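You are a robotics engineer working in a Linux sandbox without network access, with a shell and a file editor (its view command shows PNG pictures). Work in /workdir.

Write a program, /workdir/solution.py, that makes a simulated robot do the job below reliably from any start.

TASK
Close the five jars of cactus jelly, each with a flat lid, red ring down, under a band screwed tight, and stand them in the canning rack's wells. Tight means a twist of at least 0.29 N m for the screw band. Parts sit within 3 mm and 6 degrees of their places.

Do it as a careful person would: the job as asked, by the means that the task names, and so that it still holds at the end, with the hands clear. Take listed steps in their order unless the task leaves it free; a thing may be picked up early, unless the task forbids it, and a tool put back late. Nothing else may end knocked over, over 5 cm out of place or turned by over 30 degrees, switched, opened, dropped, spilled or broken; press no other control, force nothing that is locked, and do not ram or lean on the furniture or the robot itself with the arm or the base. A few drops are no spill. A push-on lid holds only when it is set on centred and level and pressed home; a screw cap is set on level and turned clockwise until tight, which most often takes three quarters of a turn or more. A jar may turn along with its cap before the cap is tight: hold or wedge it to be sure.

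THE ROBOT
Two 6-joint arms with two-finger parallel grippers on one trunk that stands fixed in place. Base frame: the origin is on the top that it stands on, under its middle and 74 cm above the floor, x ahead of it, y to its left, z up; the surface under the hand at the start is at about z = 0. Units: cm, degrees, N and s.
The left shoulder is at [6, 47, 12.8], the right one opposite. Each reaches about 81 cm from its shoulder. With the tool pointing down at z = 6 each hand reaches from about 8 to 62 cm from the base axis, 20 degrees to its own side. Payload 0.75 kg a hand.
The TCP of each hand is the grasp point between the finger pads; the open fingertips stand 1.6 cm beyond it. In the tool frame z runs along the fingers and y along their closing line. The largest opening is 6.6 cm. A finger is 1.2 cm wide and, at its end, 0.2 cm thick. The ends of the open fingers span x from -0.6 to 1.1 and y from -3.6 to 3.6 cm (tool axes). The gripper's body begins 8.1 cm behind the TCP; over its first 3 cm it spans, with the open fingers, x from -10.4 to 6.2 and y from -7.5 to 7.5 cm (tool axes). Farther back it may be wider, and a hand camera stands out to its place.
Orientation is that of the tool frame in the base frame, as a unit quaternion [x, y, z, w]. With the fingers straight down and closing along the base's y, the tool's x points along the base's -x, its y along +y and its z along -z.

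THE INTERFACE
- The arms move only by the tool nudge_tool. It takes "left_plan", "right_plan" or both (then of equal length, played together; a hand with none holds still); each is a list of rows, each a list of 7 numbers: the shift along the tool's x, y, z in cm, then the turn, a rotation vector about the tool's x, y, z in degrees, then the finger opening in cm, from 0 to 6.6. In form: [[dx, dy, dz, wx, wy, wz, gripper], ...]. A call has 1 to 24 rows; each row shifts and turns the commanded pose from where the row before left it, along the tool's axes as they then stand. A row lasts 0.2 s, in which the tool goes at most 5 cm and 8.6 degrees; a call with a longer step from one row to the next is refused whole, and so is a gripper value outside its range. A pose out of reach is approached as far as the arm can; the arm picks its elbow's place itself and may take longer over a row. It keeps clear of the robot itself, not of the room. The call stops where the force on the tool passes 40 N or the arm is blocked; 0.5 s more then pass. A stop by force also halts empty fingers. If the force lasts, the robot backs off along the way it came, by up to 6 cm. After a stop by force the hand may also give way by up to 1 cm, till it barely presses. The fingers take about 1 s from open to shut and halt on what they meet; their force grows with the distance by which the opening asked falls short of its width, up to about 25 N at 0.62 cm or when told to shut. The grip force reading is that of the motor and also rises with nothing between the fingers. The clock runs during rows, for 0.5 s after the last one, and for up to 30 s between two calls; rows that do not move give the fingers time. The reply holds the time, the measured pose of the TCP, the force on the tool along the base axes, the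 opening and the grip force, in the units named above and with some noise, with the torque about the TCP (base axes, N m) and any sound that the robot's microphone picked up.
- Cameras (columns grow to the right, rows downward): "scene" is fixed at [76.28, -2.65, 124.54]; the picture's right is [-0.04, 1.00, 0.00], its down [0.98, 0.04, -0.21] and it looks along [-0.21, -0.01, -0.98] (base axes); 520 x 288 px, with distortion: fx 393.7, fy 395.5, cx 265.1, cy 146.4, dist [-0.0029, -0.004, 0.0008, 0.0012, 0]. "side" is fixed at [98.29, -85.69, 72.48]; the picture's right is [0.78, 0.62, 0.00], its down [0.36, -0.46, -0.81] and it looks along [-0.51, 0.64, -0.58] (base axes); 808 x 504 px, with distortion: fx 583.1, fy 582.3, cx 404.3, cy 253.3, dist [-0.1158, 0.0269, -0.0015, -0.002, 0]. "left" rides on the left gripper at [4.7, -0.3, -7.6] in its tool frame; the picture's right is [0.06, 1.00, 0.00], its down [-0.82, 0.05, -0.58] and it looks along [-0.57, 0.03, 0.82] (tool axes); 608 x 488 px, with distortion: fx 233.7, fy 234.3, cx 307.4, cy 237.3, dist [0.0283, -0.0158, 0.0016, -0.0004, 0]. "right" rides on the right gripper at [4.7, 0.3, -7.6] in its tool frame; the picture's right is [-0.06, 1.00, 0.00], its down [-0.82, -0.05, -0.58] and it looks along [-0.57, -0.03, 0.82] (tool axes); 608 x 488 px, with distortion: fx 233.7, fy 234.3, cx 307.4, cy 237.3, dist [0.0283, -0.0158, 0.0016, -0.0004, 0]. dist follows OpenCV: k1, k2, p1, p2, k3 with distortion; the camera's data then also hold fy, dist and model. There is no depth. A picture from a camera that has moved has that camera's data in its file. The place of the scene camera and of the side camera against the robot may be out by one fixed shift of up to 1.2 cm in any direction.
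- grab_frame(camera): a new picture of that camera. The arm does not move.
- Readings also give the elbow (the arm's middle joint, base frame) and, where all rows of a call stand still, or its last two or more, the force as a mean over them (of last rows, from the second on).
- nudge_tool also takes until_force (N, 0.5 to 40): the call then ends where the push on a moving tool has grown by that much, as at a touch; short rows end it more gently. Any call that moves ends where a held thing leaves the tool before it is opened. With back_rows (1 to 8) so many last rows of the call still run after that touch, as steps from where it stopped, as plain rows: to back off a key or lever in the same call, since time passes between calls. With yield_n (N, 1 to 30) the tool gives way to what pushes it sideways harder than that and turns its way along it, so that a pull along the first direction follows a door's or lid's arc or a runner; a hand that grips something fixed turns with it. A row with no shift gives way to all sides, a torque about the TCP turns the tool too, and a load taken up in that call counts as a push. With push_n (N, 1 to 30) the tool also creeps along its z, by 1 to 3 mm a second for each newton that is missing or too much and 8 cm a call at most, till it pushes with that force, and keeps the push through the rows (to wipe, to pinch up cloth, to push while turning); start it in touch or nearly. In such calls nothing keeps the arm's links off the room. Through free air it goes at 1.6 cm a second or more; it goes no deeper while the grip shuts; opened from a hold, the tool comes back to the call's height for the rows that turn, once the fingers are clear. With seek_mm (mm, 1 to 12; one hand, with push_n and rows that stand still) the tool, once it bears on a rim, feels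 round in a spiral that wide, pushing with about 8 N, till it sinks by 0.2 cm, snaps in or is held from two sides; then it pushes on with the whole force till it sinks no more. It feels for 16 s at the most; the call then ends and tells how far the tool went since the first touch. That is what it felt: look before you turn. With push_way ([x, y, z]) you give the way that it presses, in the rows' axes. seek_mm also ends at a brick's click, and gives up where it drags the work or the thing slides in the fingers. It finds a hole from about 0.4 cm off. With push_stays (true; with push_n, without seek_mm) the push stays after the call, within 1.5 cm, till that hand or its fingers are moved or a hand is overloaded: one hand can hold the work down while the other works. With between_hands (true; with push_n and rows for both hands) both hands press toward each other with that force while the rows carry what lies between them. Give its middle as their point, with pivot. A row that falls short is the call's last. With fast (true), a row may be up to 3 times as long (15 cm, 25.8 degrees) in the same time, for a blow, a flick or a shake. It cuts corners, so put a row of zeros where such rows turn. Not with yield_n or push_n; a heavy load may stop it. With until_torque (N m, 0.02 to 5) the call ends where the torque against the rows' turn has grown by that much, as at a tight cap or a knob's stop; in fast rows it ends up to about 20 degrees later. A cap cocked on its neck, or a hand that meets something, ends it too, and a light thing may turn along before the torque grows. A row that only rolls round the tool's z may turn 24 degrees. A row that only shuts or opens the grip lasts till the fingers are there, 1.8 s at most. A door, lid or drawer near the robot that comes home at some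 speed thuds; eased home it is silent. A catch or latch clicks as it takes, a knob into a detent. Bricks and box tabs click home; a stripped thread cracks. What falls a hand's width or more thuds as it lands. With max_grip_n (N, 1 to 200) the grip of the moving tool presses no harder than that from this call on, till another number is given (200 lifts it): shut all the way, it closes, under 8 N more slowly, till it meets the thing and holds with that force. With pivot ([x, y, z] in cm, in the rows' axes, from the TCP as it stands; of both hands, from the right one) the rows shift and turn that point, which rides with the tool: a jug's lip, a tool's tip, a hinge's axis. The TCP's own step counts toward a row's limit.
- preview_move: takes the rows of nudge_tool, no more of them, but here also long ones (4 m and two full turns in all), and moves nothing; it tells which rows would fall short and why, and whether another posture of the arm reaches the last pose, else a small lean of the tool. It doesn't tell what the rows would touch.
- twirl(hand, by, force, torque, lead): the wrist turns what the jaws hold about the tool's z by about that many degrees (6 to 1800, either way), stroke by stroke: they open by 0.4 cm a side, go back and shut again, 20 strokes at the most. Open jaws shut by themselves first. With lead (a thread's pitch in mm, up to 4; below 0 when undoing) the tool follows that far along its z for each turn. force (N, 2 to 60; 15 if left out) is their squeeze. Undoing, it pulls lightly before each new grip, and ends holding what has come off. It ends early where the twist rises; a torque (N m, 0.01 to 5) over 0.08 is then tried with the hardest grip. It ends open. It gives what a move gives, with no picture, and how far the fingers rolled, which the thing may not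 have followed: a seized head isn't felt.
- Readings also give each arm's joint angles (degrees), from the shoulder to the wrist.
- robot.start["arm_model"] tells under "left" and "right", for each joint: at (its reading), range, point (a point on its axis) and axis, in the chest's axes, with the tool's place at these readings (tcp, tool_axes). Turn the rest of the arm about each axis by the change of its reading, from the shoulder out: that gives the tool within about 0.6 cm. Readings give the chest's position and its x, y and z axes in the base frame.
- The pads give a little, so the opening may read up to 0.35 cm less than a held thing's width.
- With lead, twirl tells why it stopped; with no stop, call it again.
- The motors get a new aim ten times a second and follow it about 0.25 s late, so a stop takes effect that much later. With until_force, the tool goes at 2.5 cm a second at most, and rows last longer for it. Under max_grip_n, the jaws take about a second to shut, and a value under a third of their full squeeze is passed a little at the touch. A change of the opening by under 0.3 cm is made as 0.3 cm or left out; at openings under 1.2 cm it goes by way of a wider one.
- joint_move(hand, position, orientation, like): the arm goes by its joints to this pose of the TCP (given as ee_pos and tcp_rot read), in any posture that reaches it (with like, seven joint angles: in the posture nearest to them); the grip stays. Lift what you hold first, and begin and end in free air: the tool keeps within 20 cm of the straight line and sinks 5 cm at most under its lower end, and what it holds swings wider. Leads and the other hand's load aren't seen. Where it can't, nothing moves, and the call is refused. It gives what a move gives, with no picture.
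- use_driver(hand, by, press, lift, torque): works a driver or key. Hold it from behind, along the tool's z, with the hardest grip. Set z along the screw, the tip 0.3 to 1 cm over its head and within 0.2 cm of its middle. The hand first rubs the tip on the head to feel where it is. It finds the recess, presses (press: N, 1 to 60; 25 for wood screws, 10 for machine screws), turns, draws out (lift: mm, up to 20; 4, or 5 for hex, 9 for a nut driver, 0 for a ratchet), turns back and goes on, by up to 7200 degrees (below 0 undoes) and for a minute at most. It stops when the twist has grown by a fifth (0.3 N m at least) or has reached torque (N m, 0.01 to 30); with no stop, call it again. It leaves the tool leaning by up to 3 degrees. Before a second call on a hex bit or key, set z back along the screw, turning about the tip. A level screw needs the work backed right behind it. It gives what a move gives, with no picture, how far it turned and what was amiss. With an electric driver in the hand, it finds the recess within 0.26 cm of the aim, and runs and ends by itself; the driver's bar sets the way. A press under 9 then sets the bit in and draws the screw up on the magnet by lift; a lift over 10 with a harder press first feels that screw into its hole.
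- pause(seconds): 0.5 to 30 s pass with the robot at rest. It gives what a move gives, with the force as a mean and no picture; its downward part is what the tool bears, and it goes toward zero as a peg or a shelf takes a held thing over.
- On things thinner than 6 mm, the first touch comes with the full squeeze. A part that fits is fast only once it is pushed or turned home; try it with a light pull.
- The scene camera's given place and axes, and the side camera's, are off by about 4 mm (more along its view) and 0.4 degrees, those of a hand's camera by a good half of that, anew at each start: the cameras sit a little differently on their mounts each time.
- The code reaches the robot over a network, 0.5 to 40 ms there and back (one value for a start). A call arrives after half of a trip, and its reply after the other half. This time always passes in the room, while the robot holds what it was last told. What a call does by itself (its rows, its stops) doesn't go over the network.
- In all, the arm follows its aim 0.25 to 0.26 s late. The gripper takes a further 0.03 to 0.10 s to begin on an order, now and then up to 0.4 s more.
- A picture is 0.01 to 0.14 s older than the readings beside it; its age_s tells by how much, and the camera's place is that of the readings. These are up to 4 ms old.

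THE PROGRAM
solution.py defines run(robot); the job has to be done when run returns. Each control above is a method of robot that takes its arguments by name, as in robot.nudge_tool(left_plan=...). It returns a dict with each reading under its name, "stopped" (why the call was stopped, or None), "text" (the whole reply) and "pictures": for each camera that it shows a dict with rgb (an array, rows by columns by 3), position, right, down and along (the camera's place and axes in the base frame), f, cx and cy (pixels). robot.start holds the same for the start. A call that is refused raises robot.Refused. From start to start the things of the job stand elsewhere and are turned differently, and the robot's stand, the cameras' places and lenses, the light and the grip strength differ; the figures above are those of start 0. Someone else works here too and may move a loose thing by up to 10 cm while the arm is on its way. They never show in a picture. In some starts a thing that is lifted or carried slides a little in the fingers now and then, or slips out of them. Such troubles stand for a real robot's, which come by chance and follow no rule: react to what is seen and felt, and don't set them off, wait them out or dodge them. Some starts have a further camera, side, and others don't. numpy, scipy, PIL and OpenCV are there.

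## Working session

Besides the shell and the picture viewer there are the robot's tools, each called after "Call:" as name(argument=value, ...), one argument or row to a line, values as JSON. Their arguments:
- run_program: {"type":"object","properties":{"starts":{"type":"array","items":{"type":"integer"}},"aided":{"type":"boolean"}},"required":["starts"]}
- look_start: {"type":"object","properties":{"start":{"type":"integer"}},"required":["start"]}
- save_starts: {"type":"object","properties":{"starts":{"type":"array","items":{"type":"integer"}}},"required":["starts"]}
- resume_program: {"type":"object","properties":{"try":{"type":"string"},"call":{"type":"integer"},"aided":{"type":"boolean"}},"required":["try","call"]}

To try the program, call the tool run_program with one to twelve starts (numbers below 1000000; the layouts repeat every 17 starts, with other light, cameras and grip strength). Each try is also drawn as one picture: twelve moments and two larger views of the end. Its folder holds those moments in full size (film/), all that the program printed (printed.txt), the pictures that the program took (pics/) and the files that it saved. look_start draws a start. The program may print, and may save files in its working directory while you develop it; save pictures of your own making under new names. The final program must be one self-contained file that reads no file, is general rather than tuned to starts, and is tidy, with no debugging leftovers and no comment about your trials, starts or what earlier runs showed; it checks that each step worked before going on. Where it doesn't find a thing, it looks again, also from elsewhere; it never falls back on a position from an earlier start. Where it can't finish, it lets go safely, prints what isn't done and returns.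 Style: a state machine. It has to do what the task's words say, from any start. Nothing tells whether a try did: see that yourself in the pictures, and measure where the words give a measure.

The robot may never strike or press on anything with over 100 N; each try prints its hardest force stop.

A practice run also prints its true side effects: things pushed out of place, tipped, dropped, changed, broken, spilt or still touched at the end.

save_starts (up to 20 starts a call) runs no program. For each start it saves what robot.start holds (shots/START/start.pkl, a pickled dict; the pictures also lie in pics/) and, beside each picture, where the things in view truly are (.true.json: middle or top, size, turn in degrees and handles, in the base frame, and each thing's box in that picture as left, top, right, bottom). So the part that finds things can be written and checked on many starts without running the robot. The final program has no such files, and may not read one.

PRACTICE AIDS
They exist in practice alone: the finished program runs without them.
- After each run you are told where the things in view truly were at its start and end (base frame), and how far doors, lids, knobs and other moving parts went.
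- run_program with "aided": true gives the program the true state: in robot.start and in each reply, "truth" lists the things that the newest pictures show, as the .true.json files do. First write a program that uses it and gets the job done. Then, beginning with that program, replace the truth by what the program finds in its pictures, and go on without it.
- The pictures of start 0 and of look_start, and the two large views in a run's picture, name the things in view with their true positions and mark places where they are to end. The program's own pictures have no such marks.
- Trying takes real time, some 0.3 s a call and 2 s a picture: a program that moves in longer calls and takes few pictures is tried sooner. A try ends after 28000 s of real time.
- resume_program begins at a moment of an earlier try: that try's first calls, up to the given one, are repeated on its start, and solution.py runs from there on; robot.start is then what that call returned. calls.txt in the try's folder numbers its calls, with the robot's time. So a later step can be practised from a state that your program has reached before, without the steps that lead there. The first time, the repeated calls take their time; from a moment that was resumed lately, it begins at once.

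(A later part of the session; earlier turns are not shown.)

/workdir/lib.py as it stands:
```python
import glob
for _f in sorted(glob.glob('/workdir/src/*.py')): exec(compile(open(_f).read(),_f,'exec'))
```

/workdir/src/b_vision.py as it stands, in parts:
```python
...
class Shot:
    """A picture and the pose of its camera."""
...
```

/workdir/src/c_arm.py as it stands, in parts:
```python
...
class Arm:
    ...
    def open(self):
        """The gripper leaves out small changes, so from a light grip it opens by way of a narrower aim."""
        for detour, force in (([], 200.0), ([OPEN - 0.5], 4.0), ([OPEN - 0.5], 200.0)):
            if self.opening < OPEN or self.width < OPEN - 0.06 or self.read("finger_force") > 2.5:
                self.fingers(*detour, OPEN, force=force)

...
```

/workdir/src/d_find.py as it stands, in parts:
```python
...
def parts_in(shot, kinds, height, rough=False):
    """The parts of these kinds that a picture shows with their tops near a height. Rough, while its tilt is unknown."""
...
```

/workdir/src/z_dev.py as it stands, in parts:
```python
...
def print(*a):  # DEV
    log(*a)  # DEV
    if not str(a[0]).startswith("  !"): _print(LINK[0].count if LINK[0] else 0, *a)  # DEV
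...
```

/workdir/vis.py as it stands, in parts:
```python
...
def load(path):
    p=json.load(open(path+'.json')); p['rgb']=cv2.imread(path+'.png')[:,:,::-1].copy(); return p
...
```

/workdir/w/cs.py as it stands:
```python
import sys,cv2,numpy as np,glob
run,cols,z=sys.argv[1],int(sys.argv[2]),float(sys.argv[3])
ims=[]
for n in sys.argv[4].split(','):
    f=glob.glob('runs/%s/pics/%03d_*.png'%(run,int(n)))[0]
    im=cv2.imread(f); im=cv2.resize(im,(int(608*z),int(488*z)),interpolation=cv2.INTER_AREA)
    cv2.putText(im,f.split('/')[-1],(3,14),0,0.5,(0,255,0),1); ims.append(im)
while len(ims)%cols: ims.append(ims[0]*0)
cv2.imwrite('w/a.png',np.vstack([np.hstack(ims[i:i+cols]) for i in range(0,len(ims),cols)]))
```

```bash
cd /workdir; ls runs/*/log.txt | wc -l; grep -h "drawn" runs/*/log.txt | tail -12 | cut -c1-160; echo; grep -h " probe" runs/{9,10,11,12}*/log.txt | python -c "
import sys,re,numpy as np
rows=[]
for l in sys.stdin:
    n=[float(x) for x in re.findall(r'-?\d+\.?\d*(?:e-?\d+)?',l)]
    if len(n)==11: rows.append(n)
a=np.array(rows); print(a.shape)
np.set_printoptions(precision=2,suppress=True,linewidth=200)
z=a[:,6]
print(np.histogram(z,[-3,-2,-1.5,-1.2,-1,-0.7,-0.5,-0.3,0,0.3,0.6,3]))
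print(a[z>-0.8][:,1:])
print('Fz in', np.percentile(a[z<-0.8][:,9],[5,50,95]))
"
```

```text
182
64 drawn [-2.    0.17  0.  ] 0.0 [50.65 -9.08  0.  ]
62 drawn [-2.55 -0.22  0.  ] 0.0 [49.7  -9.37  0.  ]
63 drawn [-3.6   0.03  0.  ] 0.0 [48.55 -9.52  0.  ]

(91, 11)
(array([ 3, 29, 51,  6,  2,  0,  0,  0,  0,  0,  0]), array([-3. , -2. , -1.5, -1.2, -1. , -0.7, -0.5, -0.3,  0. ,  0.3,  0.6,  3. ]))
[[ 0.08 -0.06  0.    0.45 -0.36 -0.76 -5.9   6.9   2.3   6.15]]
Fz in [-1.8 -0.5  0.4]grep: runs/9*/log.txt: No such file or directory
```

```bash
cd /workdir; cat runs/134_start285/printed.txt; cat runs/134_start280/printed.txt;  cat runs/134_start283/printed.txt; ls runs/134_start285/pics/*.png | sed 's/.*\///' | sort -n | tail -70 | tr '\n' ' '; echo; ls runs/134_start280/pics/*.png | sed 's/.*\///' | sort -n | tail -130 | head -60 | tr '\n' ' '
```

```text
Trouble: the jar is not where it was
Trouble: the jar is not where it was
Band 1 has taken a twist of 0.46 N m.
Band 2 has taken a twist of 0.37 N m.
Trouble: stopped in row 5 (right hand): the held thing left the tool
Band 3 has taken a twist of 0.43 N m.
Trouble: stopped in row 1 (left hand): the held thing left the tool
Trouble: the fingers have missed the lid
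Trouble: stopped in row 9 (left hand): the held thing left the tool
Trouble: the fingers have missed the lid
Trouble: the fingers have missed the lid
Trouble: the fingers have missed the lid
Trouble: stopped in row 4 (left hand): the held thing left the tool
Trouble: the fingers have missed the lid
Trouble: the fingers have missed the lid
Not done: 2 of the jars do not stand closed in the rack.
Trouble: the fingers have missed the band's wall
Trouble: the band is not where it was
Band 1 has taken a twist of 0.37 N m.
Trouble: stopped in row 7 (left hand): the held thing left the tool
Band 2 has taken a twist of 0.39 N m.
Trouble: stopped in row 9 (right hand): the held thing left the tool
Trouble: the lid is not where it was
Band 3 has taken a twist of 0.38 N m.
Band 4 has taken a twist of 0.42 N m.
Trouble: stopped in row 7 (left hand): the held thing left the tool
Trouble: a part is missing
Trouble: a part is missing
Trouble: a part is missing
Trouble: a part is missing
Trouble: a part is missing
Trouble: a part is missing
Trouble: a part is missing
Trouble: a part is missing
Trouble: a part is missing
Not done: 1 of the jars do not stand closed in the rack.
Trouble: stopped in row 4 (left hand): the held thing left the tool
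Band 1 has taken a twist of 0.42 N m.
Band 2 has taken a twist of 0.45 N m.
Band 3 has taken a twist of 0.37 N m.
Trouble: the lid does not sit in the fingers as it should
Band 4 has taken a twist of 0.37 N m.
Trouble: the closed jar is not where it was
Trouble: the jar has stayed in the fingers
Trouble: the jar has stayed in the fingers
Trouble: the jar has stayed in the fingers
Trouble: the jar has stayed in the fingers
Trouble: a part is missing
Trouble: a part is missing
Trouble: a part is missing
Trouble: stopped in row 5 (left hand): the held thing left the tool
Band 5 has taken a twist of 0.38 N m.
All jars stand closed in the rack.
569_right.png 574_right.png 585_left.png 587_left.png 599_left.png 603_left.png 619_left.png 621_left.png 629_left.png 635_left.png 643_left.png 649_left.png 653_left.png 678_left.png 684_left.png 710_left.png 712_left.png 714_left.png 717_left.png 720_left.png 753_left.png 756_right.png 760_right.png 763_right.png 795_right.png 797_right.png 799_right.png 802_right.png 813_right.png 825_right.png 836_left.png 838_left.png 846_left.png 852_left.png 854_left.png 856_left.png 858_left.png 881_left.png 883_left.png 885_left.png 887_left.png 889_left.png 891_left.png 893_left.png 895_left.png 903_left.png 909_left.png 911_left.png 913_left.png 917_left.png 934_left.png 936_left.png 938_left.png 940_left.png 957_left.png 959_left.png 961_left.png 964_left.png 984_left.png 986_left.png 988_left.png 991_left.png 1002_left.png 1004_left.png 1006_left.png 1009_left.png 1028_left.png 1030_left.png 1032_left.png 1035_left.png 
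1369_left.png 1371_left.png 1373_left.png 1375_left.png 1377_left.png 1379_left.png 1381_left.png 1383_left.png 1385_left.png 1387_left.png 1389_left.png 1391_left.png 1393_left.png 1395_left.png 1397_left.png 1399_left.png 1402_left.png 1404_left.png 1406_left.png 1408_left.png 1410_left.png 1412_left.png 1414_left.png 1416_left.png 1418_left.png 1420_left.png 1422_left.png 1424_left.png 1426_left.png 1428_left.png 1430_left.png 1432_left.png 1434_left.png 1436_left.png 1438_left.png 1440_left.png 1442_left.png 1444_left.png 1446_left.png 1448_left.png 1450_left.png 1452_left.png 1454_left.png 1456_left.png 1458_left.png 1460_left.png 1462_left.png 1464_left.png 1466_left.png 1468_left.png 1470_left.png 1472_left.png 1474_left.png 1477_left.png 1479_left.png 1481_left.png 1483_left.png 1485_left.png 1487_left.png 1489_left.png 
```

View /workdir/runs/134_start280/film.png

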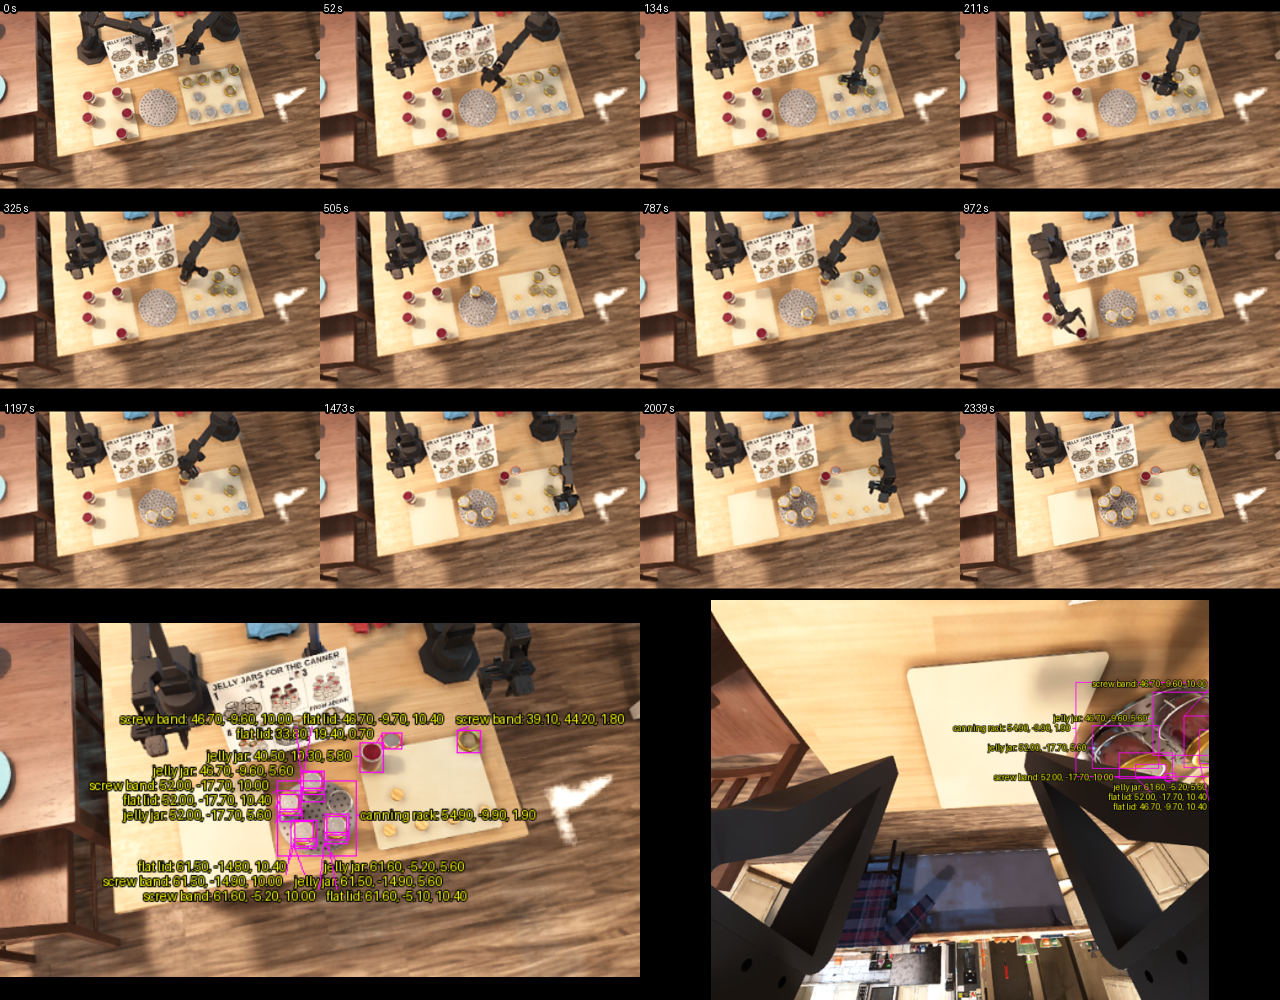

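```bash
cd /workdir; python w/cs.py 134_start280 4 0.6 1402,1404,1406,1408,1410,1412,1414,1416,1418,1420,1422,1424 && cp w/a.png w/b.png; python w/cs.py 134_start285 4 0.6 846,852,854,856,858,881,887,895,903,913,917,940; cat ld.py; sed -n 1,140p src/b_vision.py
```

```text
from lib import *; import builtins; print=builtins.print
import glob,json,os
def folder(run): return '/workdir/runs/'+run if os.path.isdir('/workdir/runs/'+run) else sorted(glob.glob('/workdir/runs/%s*'%run))[0]
def job_of(run,call=None):
    d=folder(run); calls=sorted(int(f.split('_')[-1][:-4]) for f in glob.glob(d+'/state_*.pkl'))
    return pickle.load(open(d+'/state_%d.pkl'%(calls[-1] if call is None else call),'rb'))[0]
def shots_of(run,job=None,want=None):
    """count -> shot"""
    d=folder(run); out={}
    pics=[f for f in sorted(glob.glob(d+'/pics/*.png'),key=lambda f:int(os.path.basename(f).split('_')[0])) if not os.path.basename(f).startswith('000_')]
    grabs=[int(l.split()[0]) for l in open(d+'/calls.txt') if 'grab_frame' in l][-len(pics):]
    by=dict(zip([g-int(os.environ.get("OFF",0)) for g in grabs],pics))
    for count,hand,origin,axes,tool,q,width,focal,middle,dist,held in pickle.load(open(d+'/shots.pkl','rb')):
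        if count not in by or want and not want(count,held): continue
        f=by[count]; assert hand in f,(f,hand)
        sh=Shot(dict(rgb=cv2.imread(f)[...,::-1],position=origin,right=axes[0],down=axes[1],along=axes[2],f=focal[0],fy=focal[1],cx=middle[0],cy=middle[1],dist=dist))
        sh.tool,sh.q,sh.hand,sh.width,sh.file=tool,q,hand,width,f; sh.held=held and Part(*held)
        sh.hide_fingers(*tool,width)
        if job: getattr(job,hand).place(sh)
        out[count]=sh
    return out
def canvas(sh,zoom=1): return cv2.resize(np.ascontiguousarray(sh.image[...,::-1]).astype(np.uint8),None,fx=zoom,fy=zoom,interpolation=cv2.INTER_CUBIC)
def dots(im,sh,pts,zoom=1,col=(0,255,0)):
    for p in (sh.project(pts)+.5)*zoom-.5:
        if np.abs(p).max()<5000: cv2.circle(im,(int(p[0]*16),int(p[1]*16)),20,col,-1,8,4)
def sheet(ims,cols,name='w/a.png'):
    H=max(i.shape[0] for i in ims);W=max(i.shape[1] for i in ims)
    out=np.zeros((H*((len(ims)+cols-1)//cols),W*cols,3),np.uint8)
    for k,i in enumerate(ims): out[k//cols*H:k//cols*H+i.shape[0],k%cols*W:k%cols*W+i.shape[1]]=i
    cv2.imwrite('/workdir/'+name,out)


# ---------------------------------------------------------------- pictures

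GREY, RED, GOLD, JELLY = range(4)
ALL, NEAR, FAR, WALL, FOOT = 0, 1, -1, 2, 3

# Radius and height of each kind of part.
BULK = {"lid": (3.36, 0.3), "band": (3.7, 1.65), "jar": (3.4, 9.6), "closed jar": (3.7, 10.02), "lying jar": (3.4, 9.6),
        "lying closed jar": (3.5, 10.02), "puck": (1.8, 1.3), "plate": (12.3, 0.8), "well": (3.95, 3.85), "arm's foot": (7.5, 17.0)}

# The edges of each part, from the middle of its top: radius, height, rounding (of a wall: its length),
# the side of the part that shows it, channel, sign of the outward step.
EDGES = {
    "lid": [(3.36, -0.03, 0.0, ALL, GREY, 0), (2.86, 0.0, 0.0, ALL, GREY, 0), (2.57, -0.08, 0.0, ALL, GREY, 0),
            (1.22, -0.08, 0.0, ALL, GREY, 0), (0.97, -0.06, 0.0, ALL, GREY, 0)],
    "band": [(2.81, 0.0, 0.0, ALL, GREY, 0), (2.80, -0.05, 0.0, NEAR, GOLD, 1),
             (3.29, -0.17, 0.30, FAR, GOLD, -1), (3.53, -1.42, 0.10, NEAR, GOLD, -1)],
    "jar": [(2.82, 0.0, 0.0, NEAR, RED, -1), (2.83, -0.70, 0.0, FAR, RED, -1),
            (3.20, -0.54, 0.0, NEAR, GREY, 0), (3.20, 0.0, 0.0, FAR, GREY, 0)],
    "lying jar": [(3.05, -2.4, 6.2, WALL, JELLY, -1), (3.05, -8.85, 0.0, FOOT, JELLY, -1), (2.85, -0.7, 0.0, NEAR, JELLY, 0),
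                  (3.2, -0.54, 0.0, NEAR, GREY, 0), (3.2, 0.0, 0.0, NEAR, GREY, 0)],
    "closed jar": [(3.55, -1.65, 0.0, NEAR, GOLD, 0), (3.29, -0.30, 0.30, NEAR, GOLD, 0), (3.55, -0.4, 1.0, WALL, GOLD, -1)],
    "lying closed jar": [(3.05, -2.8, 6.2, WALL, JELLY, -1), (3.05, -9.27, 0.0, FOOT, JELLY, -1), (3.55, -1.65, 0.0, NEAR, GOLD, 0),
                         (3.5, -0.1, 0.0, NEAR, GOLD, 0), (3.55, -0.3, 1.2, WALL, GOLD, -1)],
    "jar's foot": [(2.95, 0.0, 0.0, ALL, GREY, 0)],
    "well": [(3.75, 0.0, 0.18, ALL, GREY, 0), (3.75, 0.0, -0.18, ALL, GREY, 0)],
}
# The edges that a jar shows from the side, counted from its foot.
FLANK = [(3.41, 6.0, 5.0, WALL, GREY, 0), (3.1, 6.0, 5.0, WALL, GREY, 0), (3.1, 6.0, 5.0, WALL, RED, -1),
         (3.1, 0.75, 0.0, NEAR, GREY, 0), (3.1, 0.75, 0.0, NEAR, RED, -1), (2.7, 0.7, 0.7, NEAR, GREY, 0)]

PLATE_RADIUS = 10.2

# A finger in the tool frame, y counted outward from its pad.
TIP_Z, TIP_FRONT, TIP_BACK, TIP_THICK = 1.56, -0.09, 0.88, 0.21
FRONT_EDGE, BACK_EDGE = np.array([-1.09, 0.30, -3.0]), np.array([0.30, 0.64, -1.5])
PAD, HEEL = np.array([0.4, 0.0, TIP_Z]), np.array([TIP_BACK, 0.0, TIP_Z])
# The open fingertips are too close for a jar, but the fingers' back edges spread: here they fit its neck, and its band.
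WAIST, ROOT = np.array([1.28, 0.0, -0.44]), np.array([1.88, 0.0, -3.44])
BLADE = np.array([1.44, 0.0, -1.25])  # and here its body, when it lies


def jelly_share(colours):
    """Even behind the glass's reflections, jelly is less green than wood, board or label."""
    r, g, b = np.moveaxis(colours, -1, 0)
    return np.clip((r + b - 2 * g) / (r + b + 2 * g + 60) / 0.1 - 0.2, 0, 1)


class Shot:
    """A picture and the pose of its camera."""

    def __init__(self, picture):
        self.image = np.asarray(picture["rgb"], np.float32)
        self.origin = np.array(picture["position"], float)
        u, _, v = np.linalg.svd(np.array([picture["right"], picture["down"], picture["along"]], float))
        self.axes = u @ v
        self.focal = np.array([picture["f"], picture.get("fy", picture["f"])], float)
        self.middle = np.array([picture["cx"], picture["cy"]], float)
        self.dist = np.array(picture.get("dist", [0.0] * 5), float)
        self.clear = np.zeros(self.image.shape[:2], np.uint8)
        self.clear[3:-3, 3:-3] = 1
        self.slope_cache = {}

    def copy(self):
        """The same picture, with a mask of its own."""
        twin = copy.copy(self)
        twin.clear = self.clear.copy()
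        return twin

    def move(self, shift, rotation):
        self.origin = rotation @ self.origin + shift
        self.axes = self.axes @ rotation.T

    def project(self, points):
        q = (np.asarray(points, float) - self.origin) @ self.axes.T
        depth = np.maximum(q[..., 2], 0.05)
        x, y = q[..., 0] / depth, q[..., 1] / depth
        r = np.minimum(x * x + y * y, 3.0)
        k1, k2, p1, p2, k3 = self.dist
        gain = 1 + r * (k1 + r * (k2 + r * k3))
        bent = [x * gain + 2 * p1 * x * y + p2 * (r + 2 * x * x), y * gain + p1 * (r + 2 * y * y) + 2 * p2 * x * y]
        return np.stack(bent, -1) * self.focal + self.middle

    def ray(self, pixels):
        lens = np.array([[self.focal[0], 0, self.middle[0]], [0, self.focal[1], self.middle[1]], [0, 0, 1]])
        q = cv2.undistortPoints(np.asarray(pixels, float).reshape(-1, 1, 2), lens, self.dist).reshape(-1, 2)
        return unit(np.c_[q, np.ones(len(q))] @ self.axes)

    def depth(self, point):
        return float((point - self.origin) @ self.axes[2])

    @staticmethod
    def pick(layer, pixels, mode=cv2.INTER_LINEAR):
        grid = np.asarray(pixels, np.float32)
        grid = grid if grid.ndim == 3 else grid.reshape(-1, 1, 2)
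        return cv2.remap(layer, grid, None, mode).reshape(np.shape(pixels)[:-1] + layer.shape[2:])

    def shows(self, pixels):
        return self.pick(self.clear, pixels, cv2.INTER_NEAREST) > 0

    def colours(self, points):
        pixels = self.project(points)
        return self.pick(self.image, pixels)[self.shows(pixels)] if len(pixels) else np.zeros((0, 3))

    def slopes(self, channel, blur):
        """The channel's gradient, along columns and along rows."""
        if (channel, blur) not in self.slope_cache:
            image = cv2.GaussianBlur(self.image, (0, 0), blur)
            r, g, b = np.moveaxis(image, 2, 0)
            if channel == GREY:
                layer = np.dstack([90 * np.log((r + g + b) / 3 + 50), 260 * (r - b) / (r + b + 60)])
            elif channel == JELLY:
                layer = 60 * jelly_share(image)
            elif channel == RED:
                layer = 150 * (r - g) / (r + g + 30)
            else:
                layer = 200 * ((r + g) / 2 - b) / ((r + g) / 2 + b + 40)
            gain = max(1.0, blur) / 8
            self.slope_cache[channel, blur] = [cv2.Sobel(layer, -1, i, 1 - i) * gain for i in (1, 0)]
        return self.slope_cache[channel, blur]

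    def edge_strength(self, pixels, outward, channel, sign, blur):
        """How sharply the channel steps across an edge at these pixels (points by samples)."""
        gx, gy = (self.pick(layer, pixels) for layer in self.slopes(channel, blur))
        nx, ny = outward[:, None, 0].astype(np.float32), outward[:, None, 1].astype(np.float32)
        if channel == GREY:
            nx, ny = nx[..., None], ny[..., None]
        across, along = gx * nx + gy * ny, gx * ny - gy * nx
        if channel == GREY:
            return np.linalg.norm(across, axis=-1) - 0.7 * np.linalg.norm(along, axis=-1)
        return (sign * across if sign else np.abs(across)) - 0.7 * np.abs(along)

    def hide(self, points, margin=0):
        """Marks the outline of these points as not to be read."""
        hull = cv2.convexHull(np.clip(self.project(points), -4000, 4000).astype(np.int32))
        cv2.fillConvexPoly(self.clear, hull, 0)
        if margin:
            cv2.polylines(self.clear, [hull], True, 0, 2 * margin)
```

View /workdir/w/b.png

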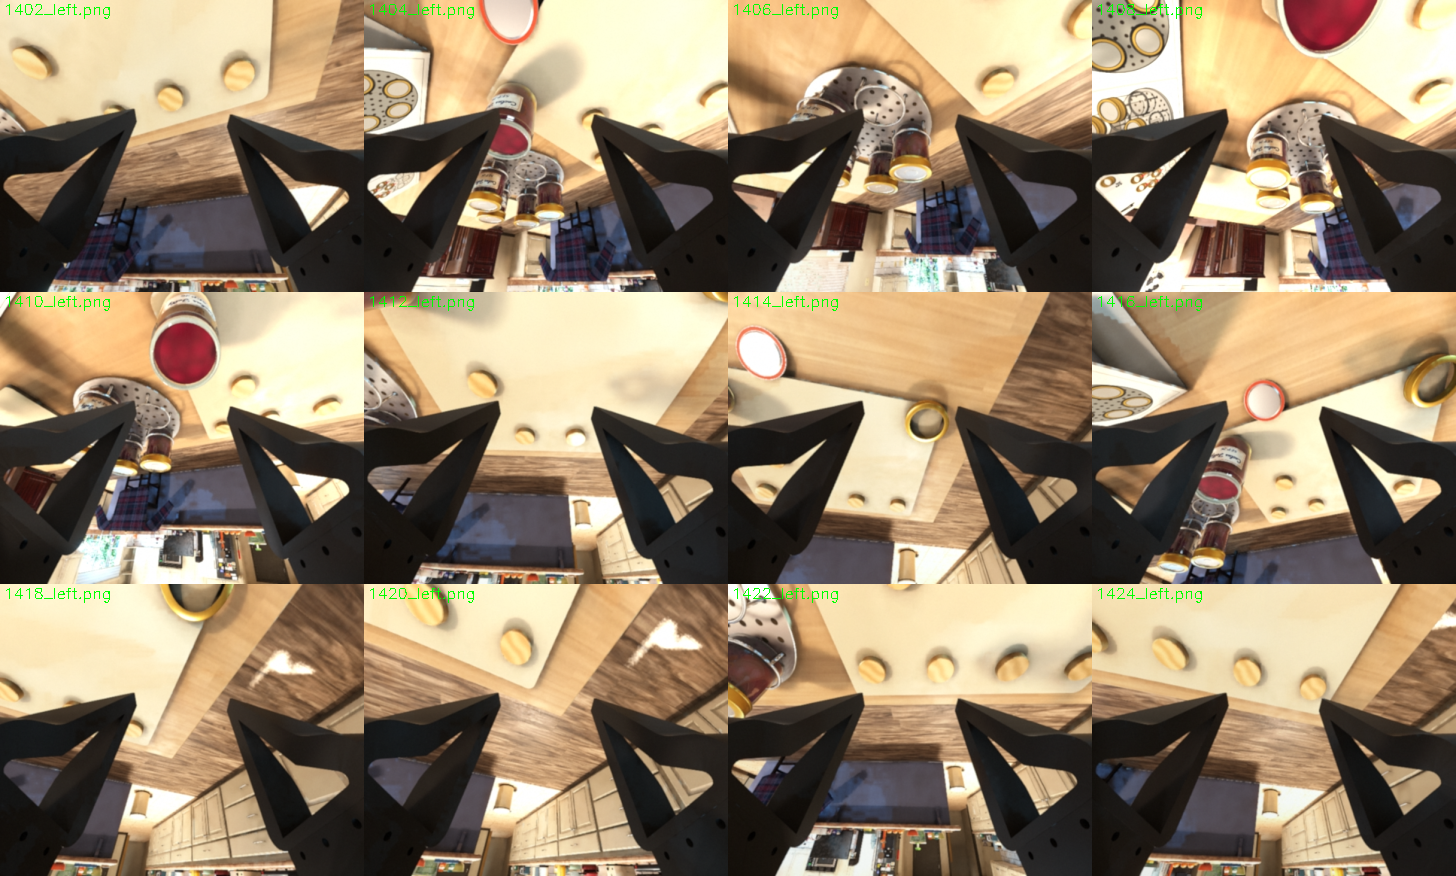

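View /workdir/w/a.png

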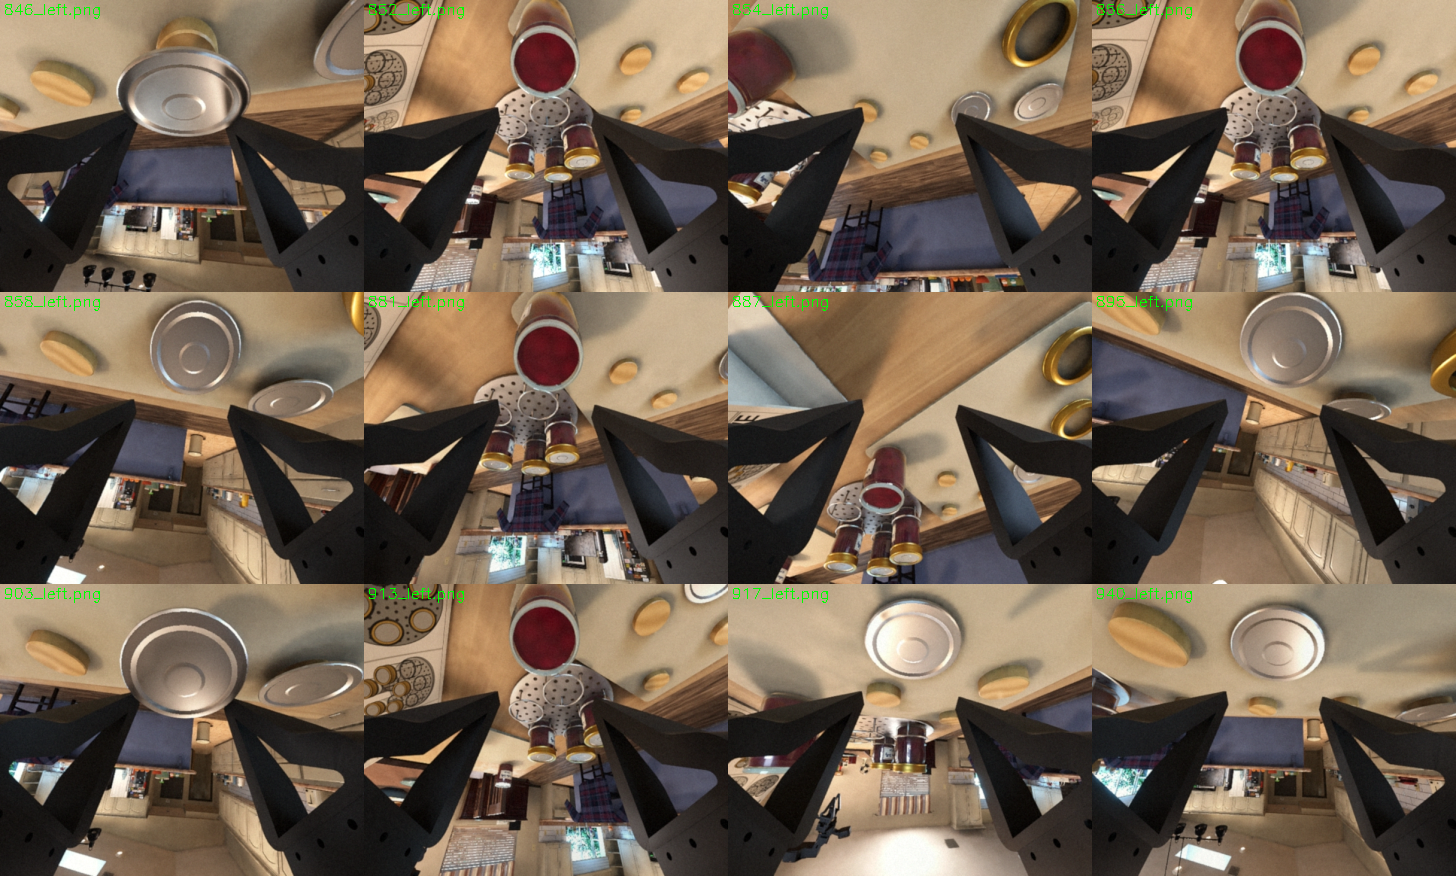

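```bash
cd /workdir; cat > w/o1.py <<'EOF'
from ld import *
def shot(run,n):
    f=glob.glob('/workdir/runs/%s/pics/%03d_*.png'%(run,n))[0]
    d=json.load(open(f[:-4]+'.json')); d['rgb']=cv2.imread(f)[...,::-1]
    return Shot(d)
for n in (858,895,911,917,936,940,959,964,986,991,1004,1009,1030,1035):
    s=shot('134_start285',n)
    print(n, s.origin, s.axes[1], [(p.centre, round(p.lean), round(float(p.quality),2)) for p in parts_in(s,("lid",),1.6)])
EOF
PYTHONPATH=/workdir:$PYTHONPATH python w/o1.py; awk 'NR>=775 {printf "%s:%.1f%s ", $1,$2-p,($4=="nudge_tool"?"":"G")} {p=$2} END {print ""}' runs/134_start285/calls.txt; grep -h -B4 -A3 " flat " runs/1[0-2]*/log.txt | cut -c1-200 | tail -50
```

```text
858 [51.38 31.53 11.29] [0.27 0.25 0.93] [(array([61.94, 42.  ,  2.08]), 3, 0.46), (array([59.85, 32.1 ,  2.54]), 18, 0.82)]
895 [50.94 28.69  9.01] [0.04 0.32 0.95] []
911 [43.47 29.13 22.28] [ 0.59 -0.33  0.74] [(array([61.78, 41.34,  1.7 ]), 4, 0.76), (array([54.34, 21.52,  2.02]), 4, 0.73)]
917 [52.59 31.5   9.48] [ 0.1  -0.2   0.98] [(array([55.06, 22.95,  2.  ]), 3, 0.72)]
936 [42.17 25.49 22.45] [0.7  0.06 0.71] [(array([54.  , 22.21,  1.94]), 5, 0.65)]
940 [45.18 23.96  9.18] [0.27 0.11 0.96] [(array([53.92, 23.25,  1.24]), 3, 0.39)]
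959 [44.43 30.3  22.31] [ 0.52 -0.43  0.74] [(array([61.86, 41.35,  1.8 ]), 3, 0.81), (array([53.46, 22.63,  1.99]), 5, 0.77)]
964 [47.65 30.23  9.55] [ 0.21 -0.09  0.97] [(array([53.95, 24.34,  1.86]), 3, 0.74)]
986 [42.79 28.21 22.3 ] [ 0.66 -0.21  0.73] [(array([61.75, 41.19,  1.7 ]), 4, 0.67), (array([52.94, 22.65,  1.99]), 5, 0.59)]
991 [45.67 27.09 10.5 ] [ 0.36 -0.05  0.93] [(array([53.16, 23.75,  1.83]), 4, 0.72)]
1004 [43.12 28.12 22.54] [ 0.65 -0.21  0.73] [(array([61.72, 41.11,  1.75]), 4, 0.6), (array([52.3 , 22.56,  2.08]), 4, 0.71)]
1009 [45.06 27.28 10.38] [ 0.37 -0.05  0.93] [(array([52.53, 23.73,  1.84]), 4, 0.71)]
1030 [42.42 26.56 22.32] [ 0.7  -0.06  0.71] [(array([52.12, 22.49,  1.93]), 6, 0.66)]
1035 [44.43 25.49 10.56] [0.38 0.02 0.92] [(array([52.21, 23.47,  1.68]), 4, 0.69)]
775:1.6 776:1.1 777:1.0 778:4.8 779:3.9 780:0.0G 781:3.6 782:0.0G 783:2.0 784:0.8 785:0.7 786:1.6 787:1.7 788:1.1 789:1.3 790:0.0G 791:1.9 792:1.0 793:1.0 794:2.2 795:3.3 796:0.1G 797:2.7 798:0.0G 799:3.0 800:0.0G 801:3.6 802:0.1G 803:1.8 804:0.7 805:0.8 806:0.7 807:0.8 808:1.5 809:0.8 810:0.7 811:0.7 812:0.8 813:1.7 814:1.0 815:0.7 816:1.0 817:1.1 818:1.6 819:1.5 820:1.4 821:0.9 822:2.2 823:3.3 824:0.1G 825:2.8 826:0.0G 827:3.0 828:0.0G 829:2.7 830:0.0G 831:3.3 832:0.0G 833:3.2 834:0.0G 835:4.7 836:0.1G 837:4.5 838:0.0G 839:1.8 840:0.7 841:1.6 842:0.7 843:1.7 844:1.3 845:1.3 846:0.1G 847:1.8 848:2.8 849:0.9 850:2.4 851:2.9 852:0.0G 853:2.7 854:0.0G 855:2.8 856:0.1G 857:4.2 858:1.7 859:0.0G 860:2.0 861:0.7 862:0.8 863:1.5 864:1.8 865:1.1 866:1.3 867:0.9 868:1.3 869:1.4 870:1.3 871:1.0 872:0.9 873:2.2 874:2.0 875:5.1 876:0.0G 877:2.7 878:0.1G 879:2.7 880:0.0G 881:3.0 882:0.0G 883:1.7 884:0.8 885:0.7 886:0.8 887:0.7 888:1.6 889:1.7 890:1.1 891:0.9 892:1.3 893:1.4 894:1.5 895:1.2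 896:0.9 897:2.2 898:4.0 899:0.0G 900:2.7 901:0.1G 902:2.7 903:0.1G 904:3.0 905:1.7 906:0.1G 907:1.7 908:1.0 909:0.7 910:0.8 911:0.7 912:1.6 913:1.7 914:1.4 915:0.9 916:0.7 917:1.0 918:1.3 919:1.4 920:1.5 921:1.1 922:1.0 923:2.2 924:3.1 925:0.1G 926:2.8 927:0.0G 928:2.8 929:0.0G 930:3.0 931:1.5 932:0.1G 933:1.7 934:0.8 935:0.8 936:1.5 937:1.8 938:0.9 939:1.7 940:0.9 941:2.2 942:2.8 943:0.0G 944:2.7 945:0.1G 946:2.7 947:0.1G 948:3.0 949:1.6 950:0.0G 951:1.7 952:0.8 953:0.7 954:0.8 955:1.5 956:1.8 957:1.4 958:0.9 959:0.8 960:0.9 961:1.2 962:1.3 963:1.6 964:1.1 965:0.9 966:2.2 967:2.8 968:0.0G 969:2.7 970:0.0G 971:2.7 972:0.1G 973:3.0 974:1.5 975:0.0G 976:1.8 977:0.7 978:0.8 979:0.7 980:1.6 981:1.7 982:1.3 983:0.9 984:0.7 985:1.0 986:1.1 987:1.4 988:1.7 989:1.4 990:0.9 991:2.2 992:3.4 
```

```bash
cd /workdir; grep -h " probe" runs/*/log.txt | python -c "
import sys,re,numpy as np
rows=[]
for l in sys.stdin:
    n=[float(x) for x in re.findall(r'-?\d+\.?\d*(?:e-?\d+)?',l)]
    if len(n)==11: rows.append(n)
a=np.array(rows); print(a.shape)
np.set_printoptions(precision=2,suppress=True,linewidth=200)
u=a[:,1:3]/np.linalg.norm(a[:,1:3],axis=1)[:,None]
rad=(a[:,4:6]*u).sum(1); tan=a[:,5]*u[:,0]-a[:,4]*u[:,1]
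print(np.percentile(rad,[0,5,25,50,75,95,100]), np.percentile(tan,[0,5,25,50,75,95,100]))
k=a[:,6]>-0.9
print(np.c_[a[k,1:],rad[k]][-40:])
"; python w/cs.py 134_start285 4 0.6 917,940,964,991,1009,1035,936,959
```

```text
(414, 11)
[-23.93  -0.12   0.03   0.11   0.18   0.43  23.48] [-5.82 -0.17 -0.05  0.02  0.08  0.2  32.27]
[[  0.06  -0.08   0.    -9.4   22.86  -0.35  -7.1    6.6   -3.6    6.19 -23.93]
 [  0.35  -0.49   0.    -8.4   19.55  -0.38  -4.7    6.5   -2.6    6.19 -20.79]
 [ -0.2    0.28  -0.    -8.91  22.49  -0.46  -4.8    5.9   -3.4    6.19  23.48]
 [  0.51   0.24   0.   -13.35  29.38  -0.67  -6.1    3.8   -3.     6.15   0.43]
 [  0.03   0.1    0.     0.22   0.24  -0.63  -4.1   -6.3    8.8    6.21   0.29]
 [  0.17   0.57   0.     0.41   0.67  -0.23  -6.4   -8.7   13.2    6.21   0.76]
 [  0.06  -0.08   0.     0.01  -0.34  -0.8    4.1   -5.    -1.6    6.16   0.28]
 [  0.03   0.09   0.     0.29   0.56  -0.15  -4.3   -3.1    7.     6.19   0.62]
 [  0.2    0.57   0.     0.44   0.91  -0.13  -3.7   -5.5   10.9    6.19   1.  ]
 [  0.07  -0.07   0.     0.39  -0.33  -0.46   4.5   -2.9    0.4    6.12   0.51]
 [  0.45  -0.4    0.     1.02  -0.81   5.61  -1.9    1.9   -4.     6.12   1.3 ]
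 [  0.06  -0.08   0.     1.21  -0.97   2.01  -3.1    4.6   20.3    6.32   1.5 ]
 [  0.38  -0.47   0.     1.18  -1.15   1.8    4.4   -3.5   28.4    6.24   1.64]
 [ -0.22   0.27  -0.     0.24  -0.34   1.15  -5.6    5.1   26.2    6.04  -0.42]
 [  0.49   0.27   0.     0.7   -0.92   1.3   -6.3    1.1   26.5    6.04   0.17]
 [ -0.36  -0.42   0.     0.51  -0.59   1.12  -2.9    5.    27.2    6.04   0.12]
 [  0.69  -0.86   0.     1.3   -1.71   1.41  -4.6    7.4   25.8    6.04   2.15]
 [  0.05   0.08   0.     0.26   0.02  -0.69  -3.1   -1.1    1.6    6.19   0.15]
 [  0.32   0.51   0.     0.63   0.56  -0.84   1.4    0.5   -0.6    6.19   0.81]
 [  0.1   -0.     0.     0.72  -0.01   0.13  -8.8   -5.8    8.4    6.26   0.72]
 [  0.6   -0.     0.     1.04   0.85   0.62  -8.6   -3.4   12.1    6.26   1.04]
 [  0.1    0.03   0.     0.47   0.06  -0.5   -0.5   -2.4    5.1    6.21   0.47]
 [  0.58   0.17   0.     0.93   0.31  -0.17  -5.1   -3.6    8.1    6.21   0.98]
 [ -0.34  -0.1    0.    -0.14   0.25  -0.14   0.3   -0.4    5.5    6.19   0.06]
 [ -0.06   0.56   0.     0.57   0.13  -0.48  -2.9   -4.8    6.3    6.19   0.07]
 [  0.25  -0.5   -0.     0.37  -0.12  -0.71   1.2    1.9    2.3    6.19   0.27]
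 [  0.02  -0.1    0.     0.68  -1.26   1.42   1.2    1.1    6.8    6.17   1.37]
 [  0.06  -0.08   0.     0.36  -0.26  -0.42  -3.5    2.9    2.8    6.2    0.42]
 [  0.35  -0.49   0.     0.81  -0.76  -0.13  -0.4    0.9    5.8    6.2    1.09]
 [ -0.21   0.28  -0.     0.11   0.19  -0.29   1.9   -2.2    1.7    6.2    0.09]
 [  0.05   0.09   0.     0.5    0.33   0.01 -10.3   -6.2    7.4    6.08   0.53]
 [  0.3    0.52   0.     0.82   0.97   0.27  -2.8   -2.1    7.7    6.08   1.25]
 [  0.07  -0.07   0.     0.29  -0.2   -0.52 -16.1   15.3    0.5    6.17   0.35]
 [  0.43  -0.42   0.     0.7   -0.64  -0.18  -2.7    4.6   -0.7    6.17   0.95]
 [  0.08  -0.06   0.     0.45  -0.36  -0.76  -5.9    6.9    2.3    6.15   0.58]
 [  0.06  -0.08   0.     0.23  -0.24  -0.83  -0.3   -0.7    3.4    6.16   0.33]
 [  0.07  -0.07   0.     0.3   -0.23  -0.79   1.3   -2.4    2.2    6.27   0.37]]
```

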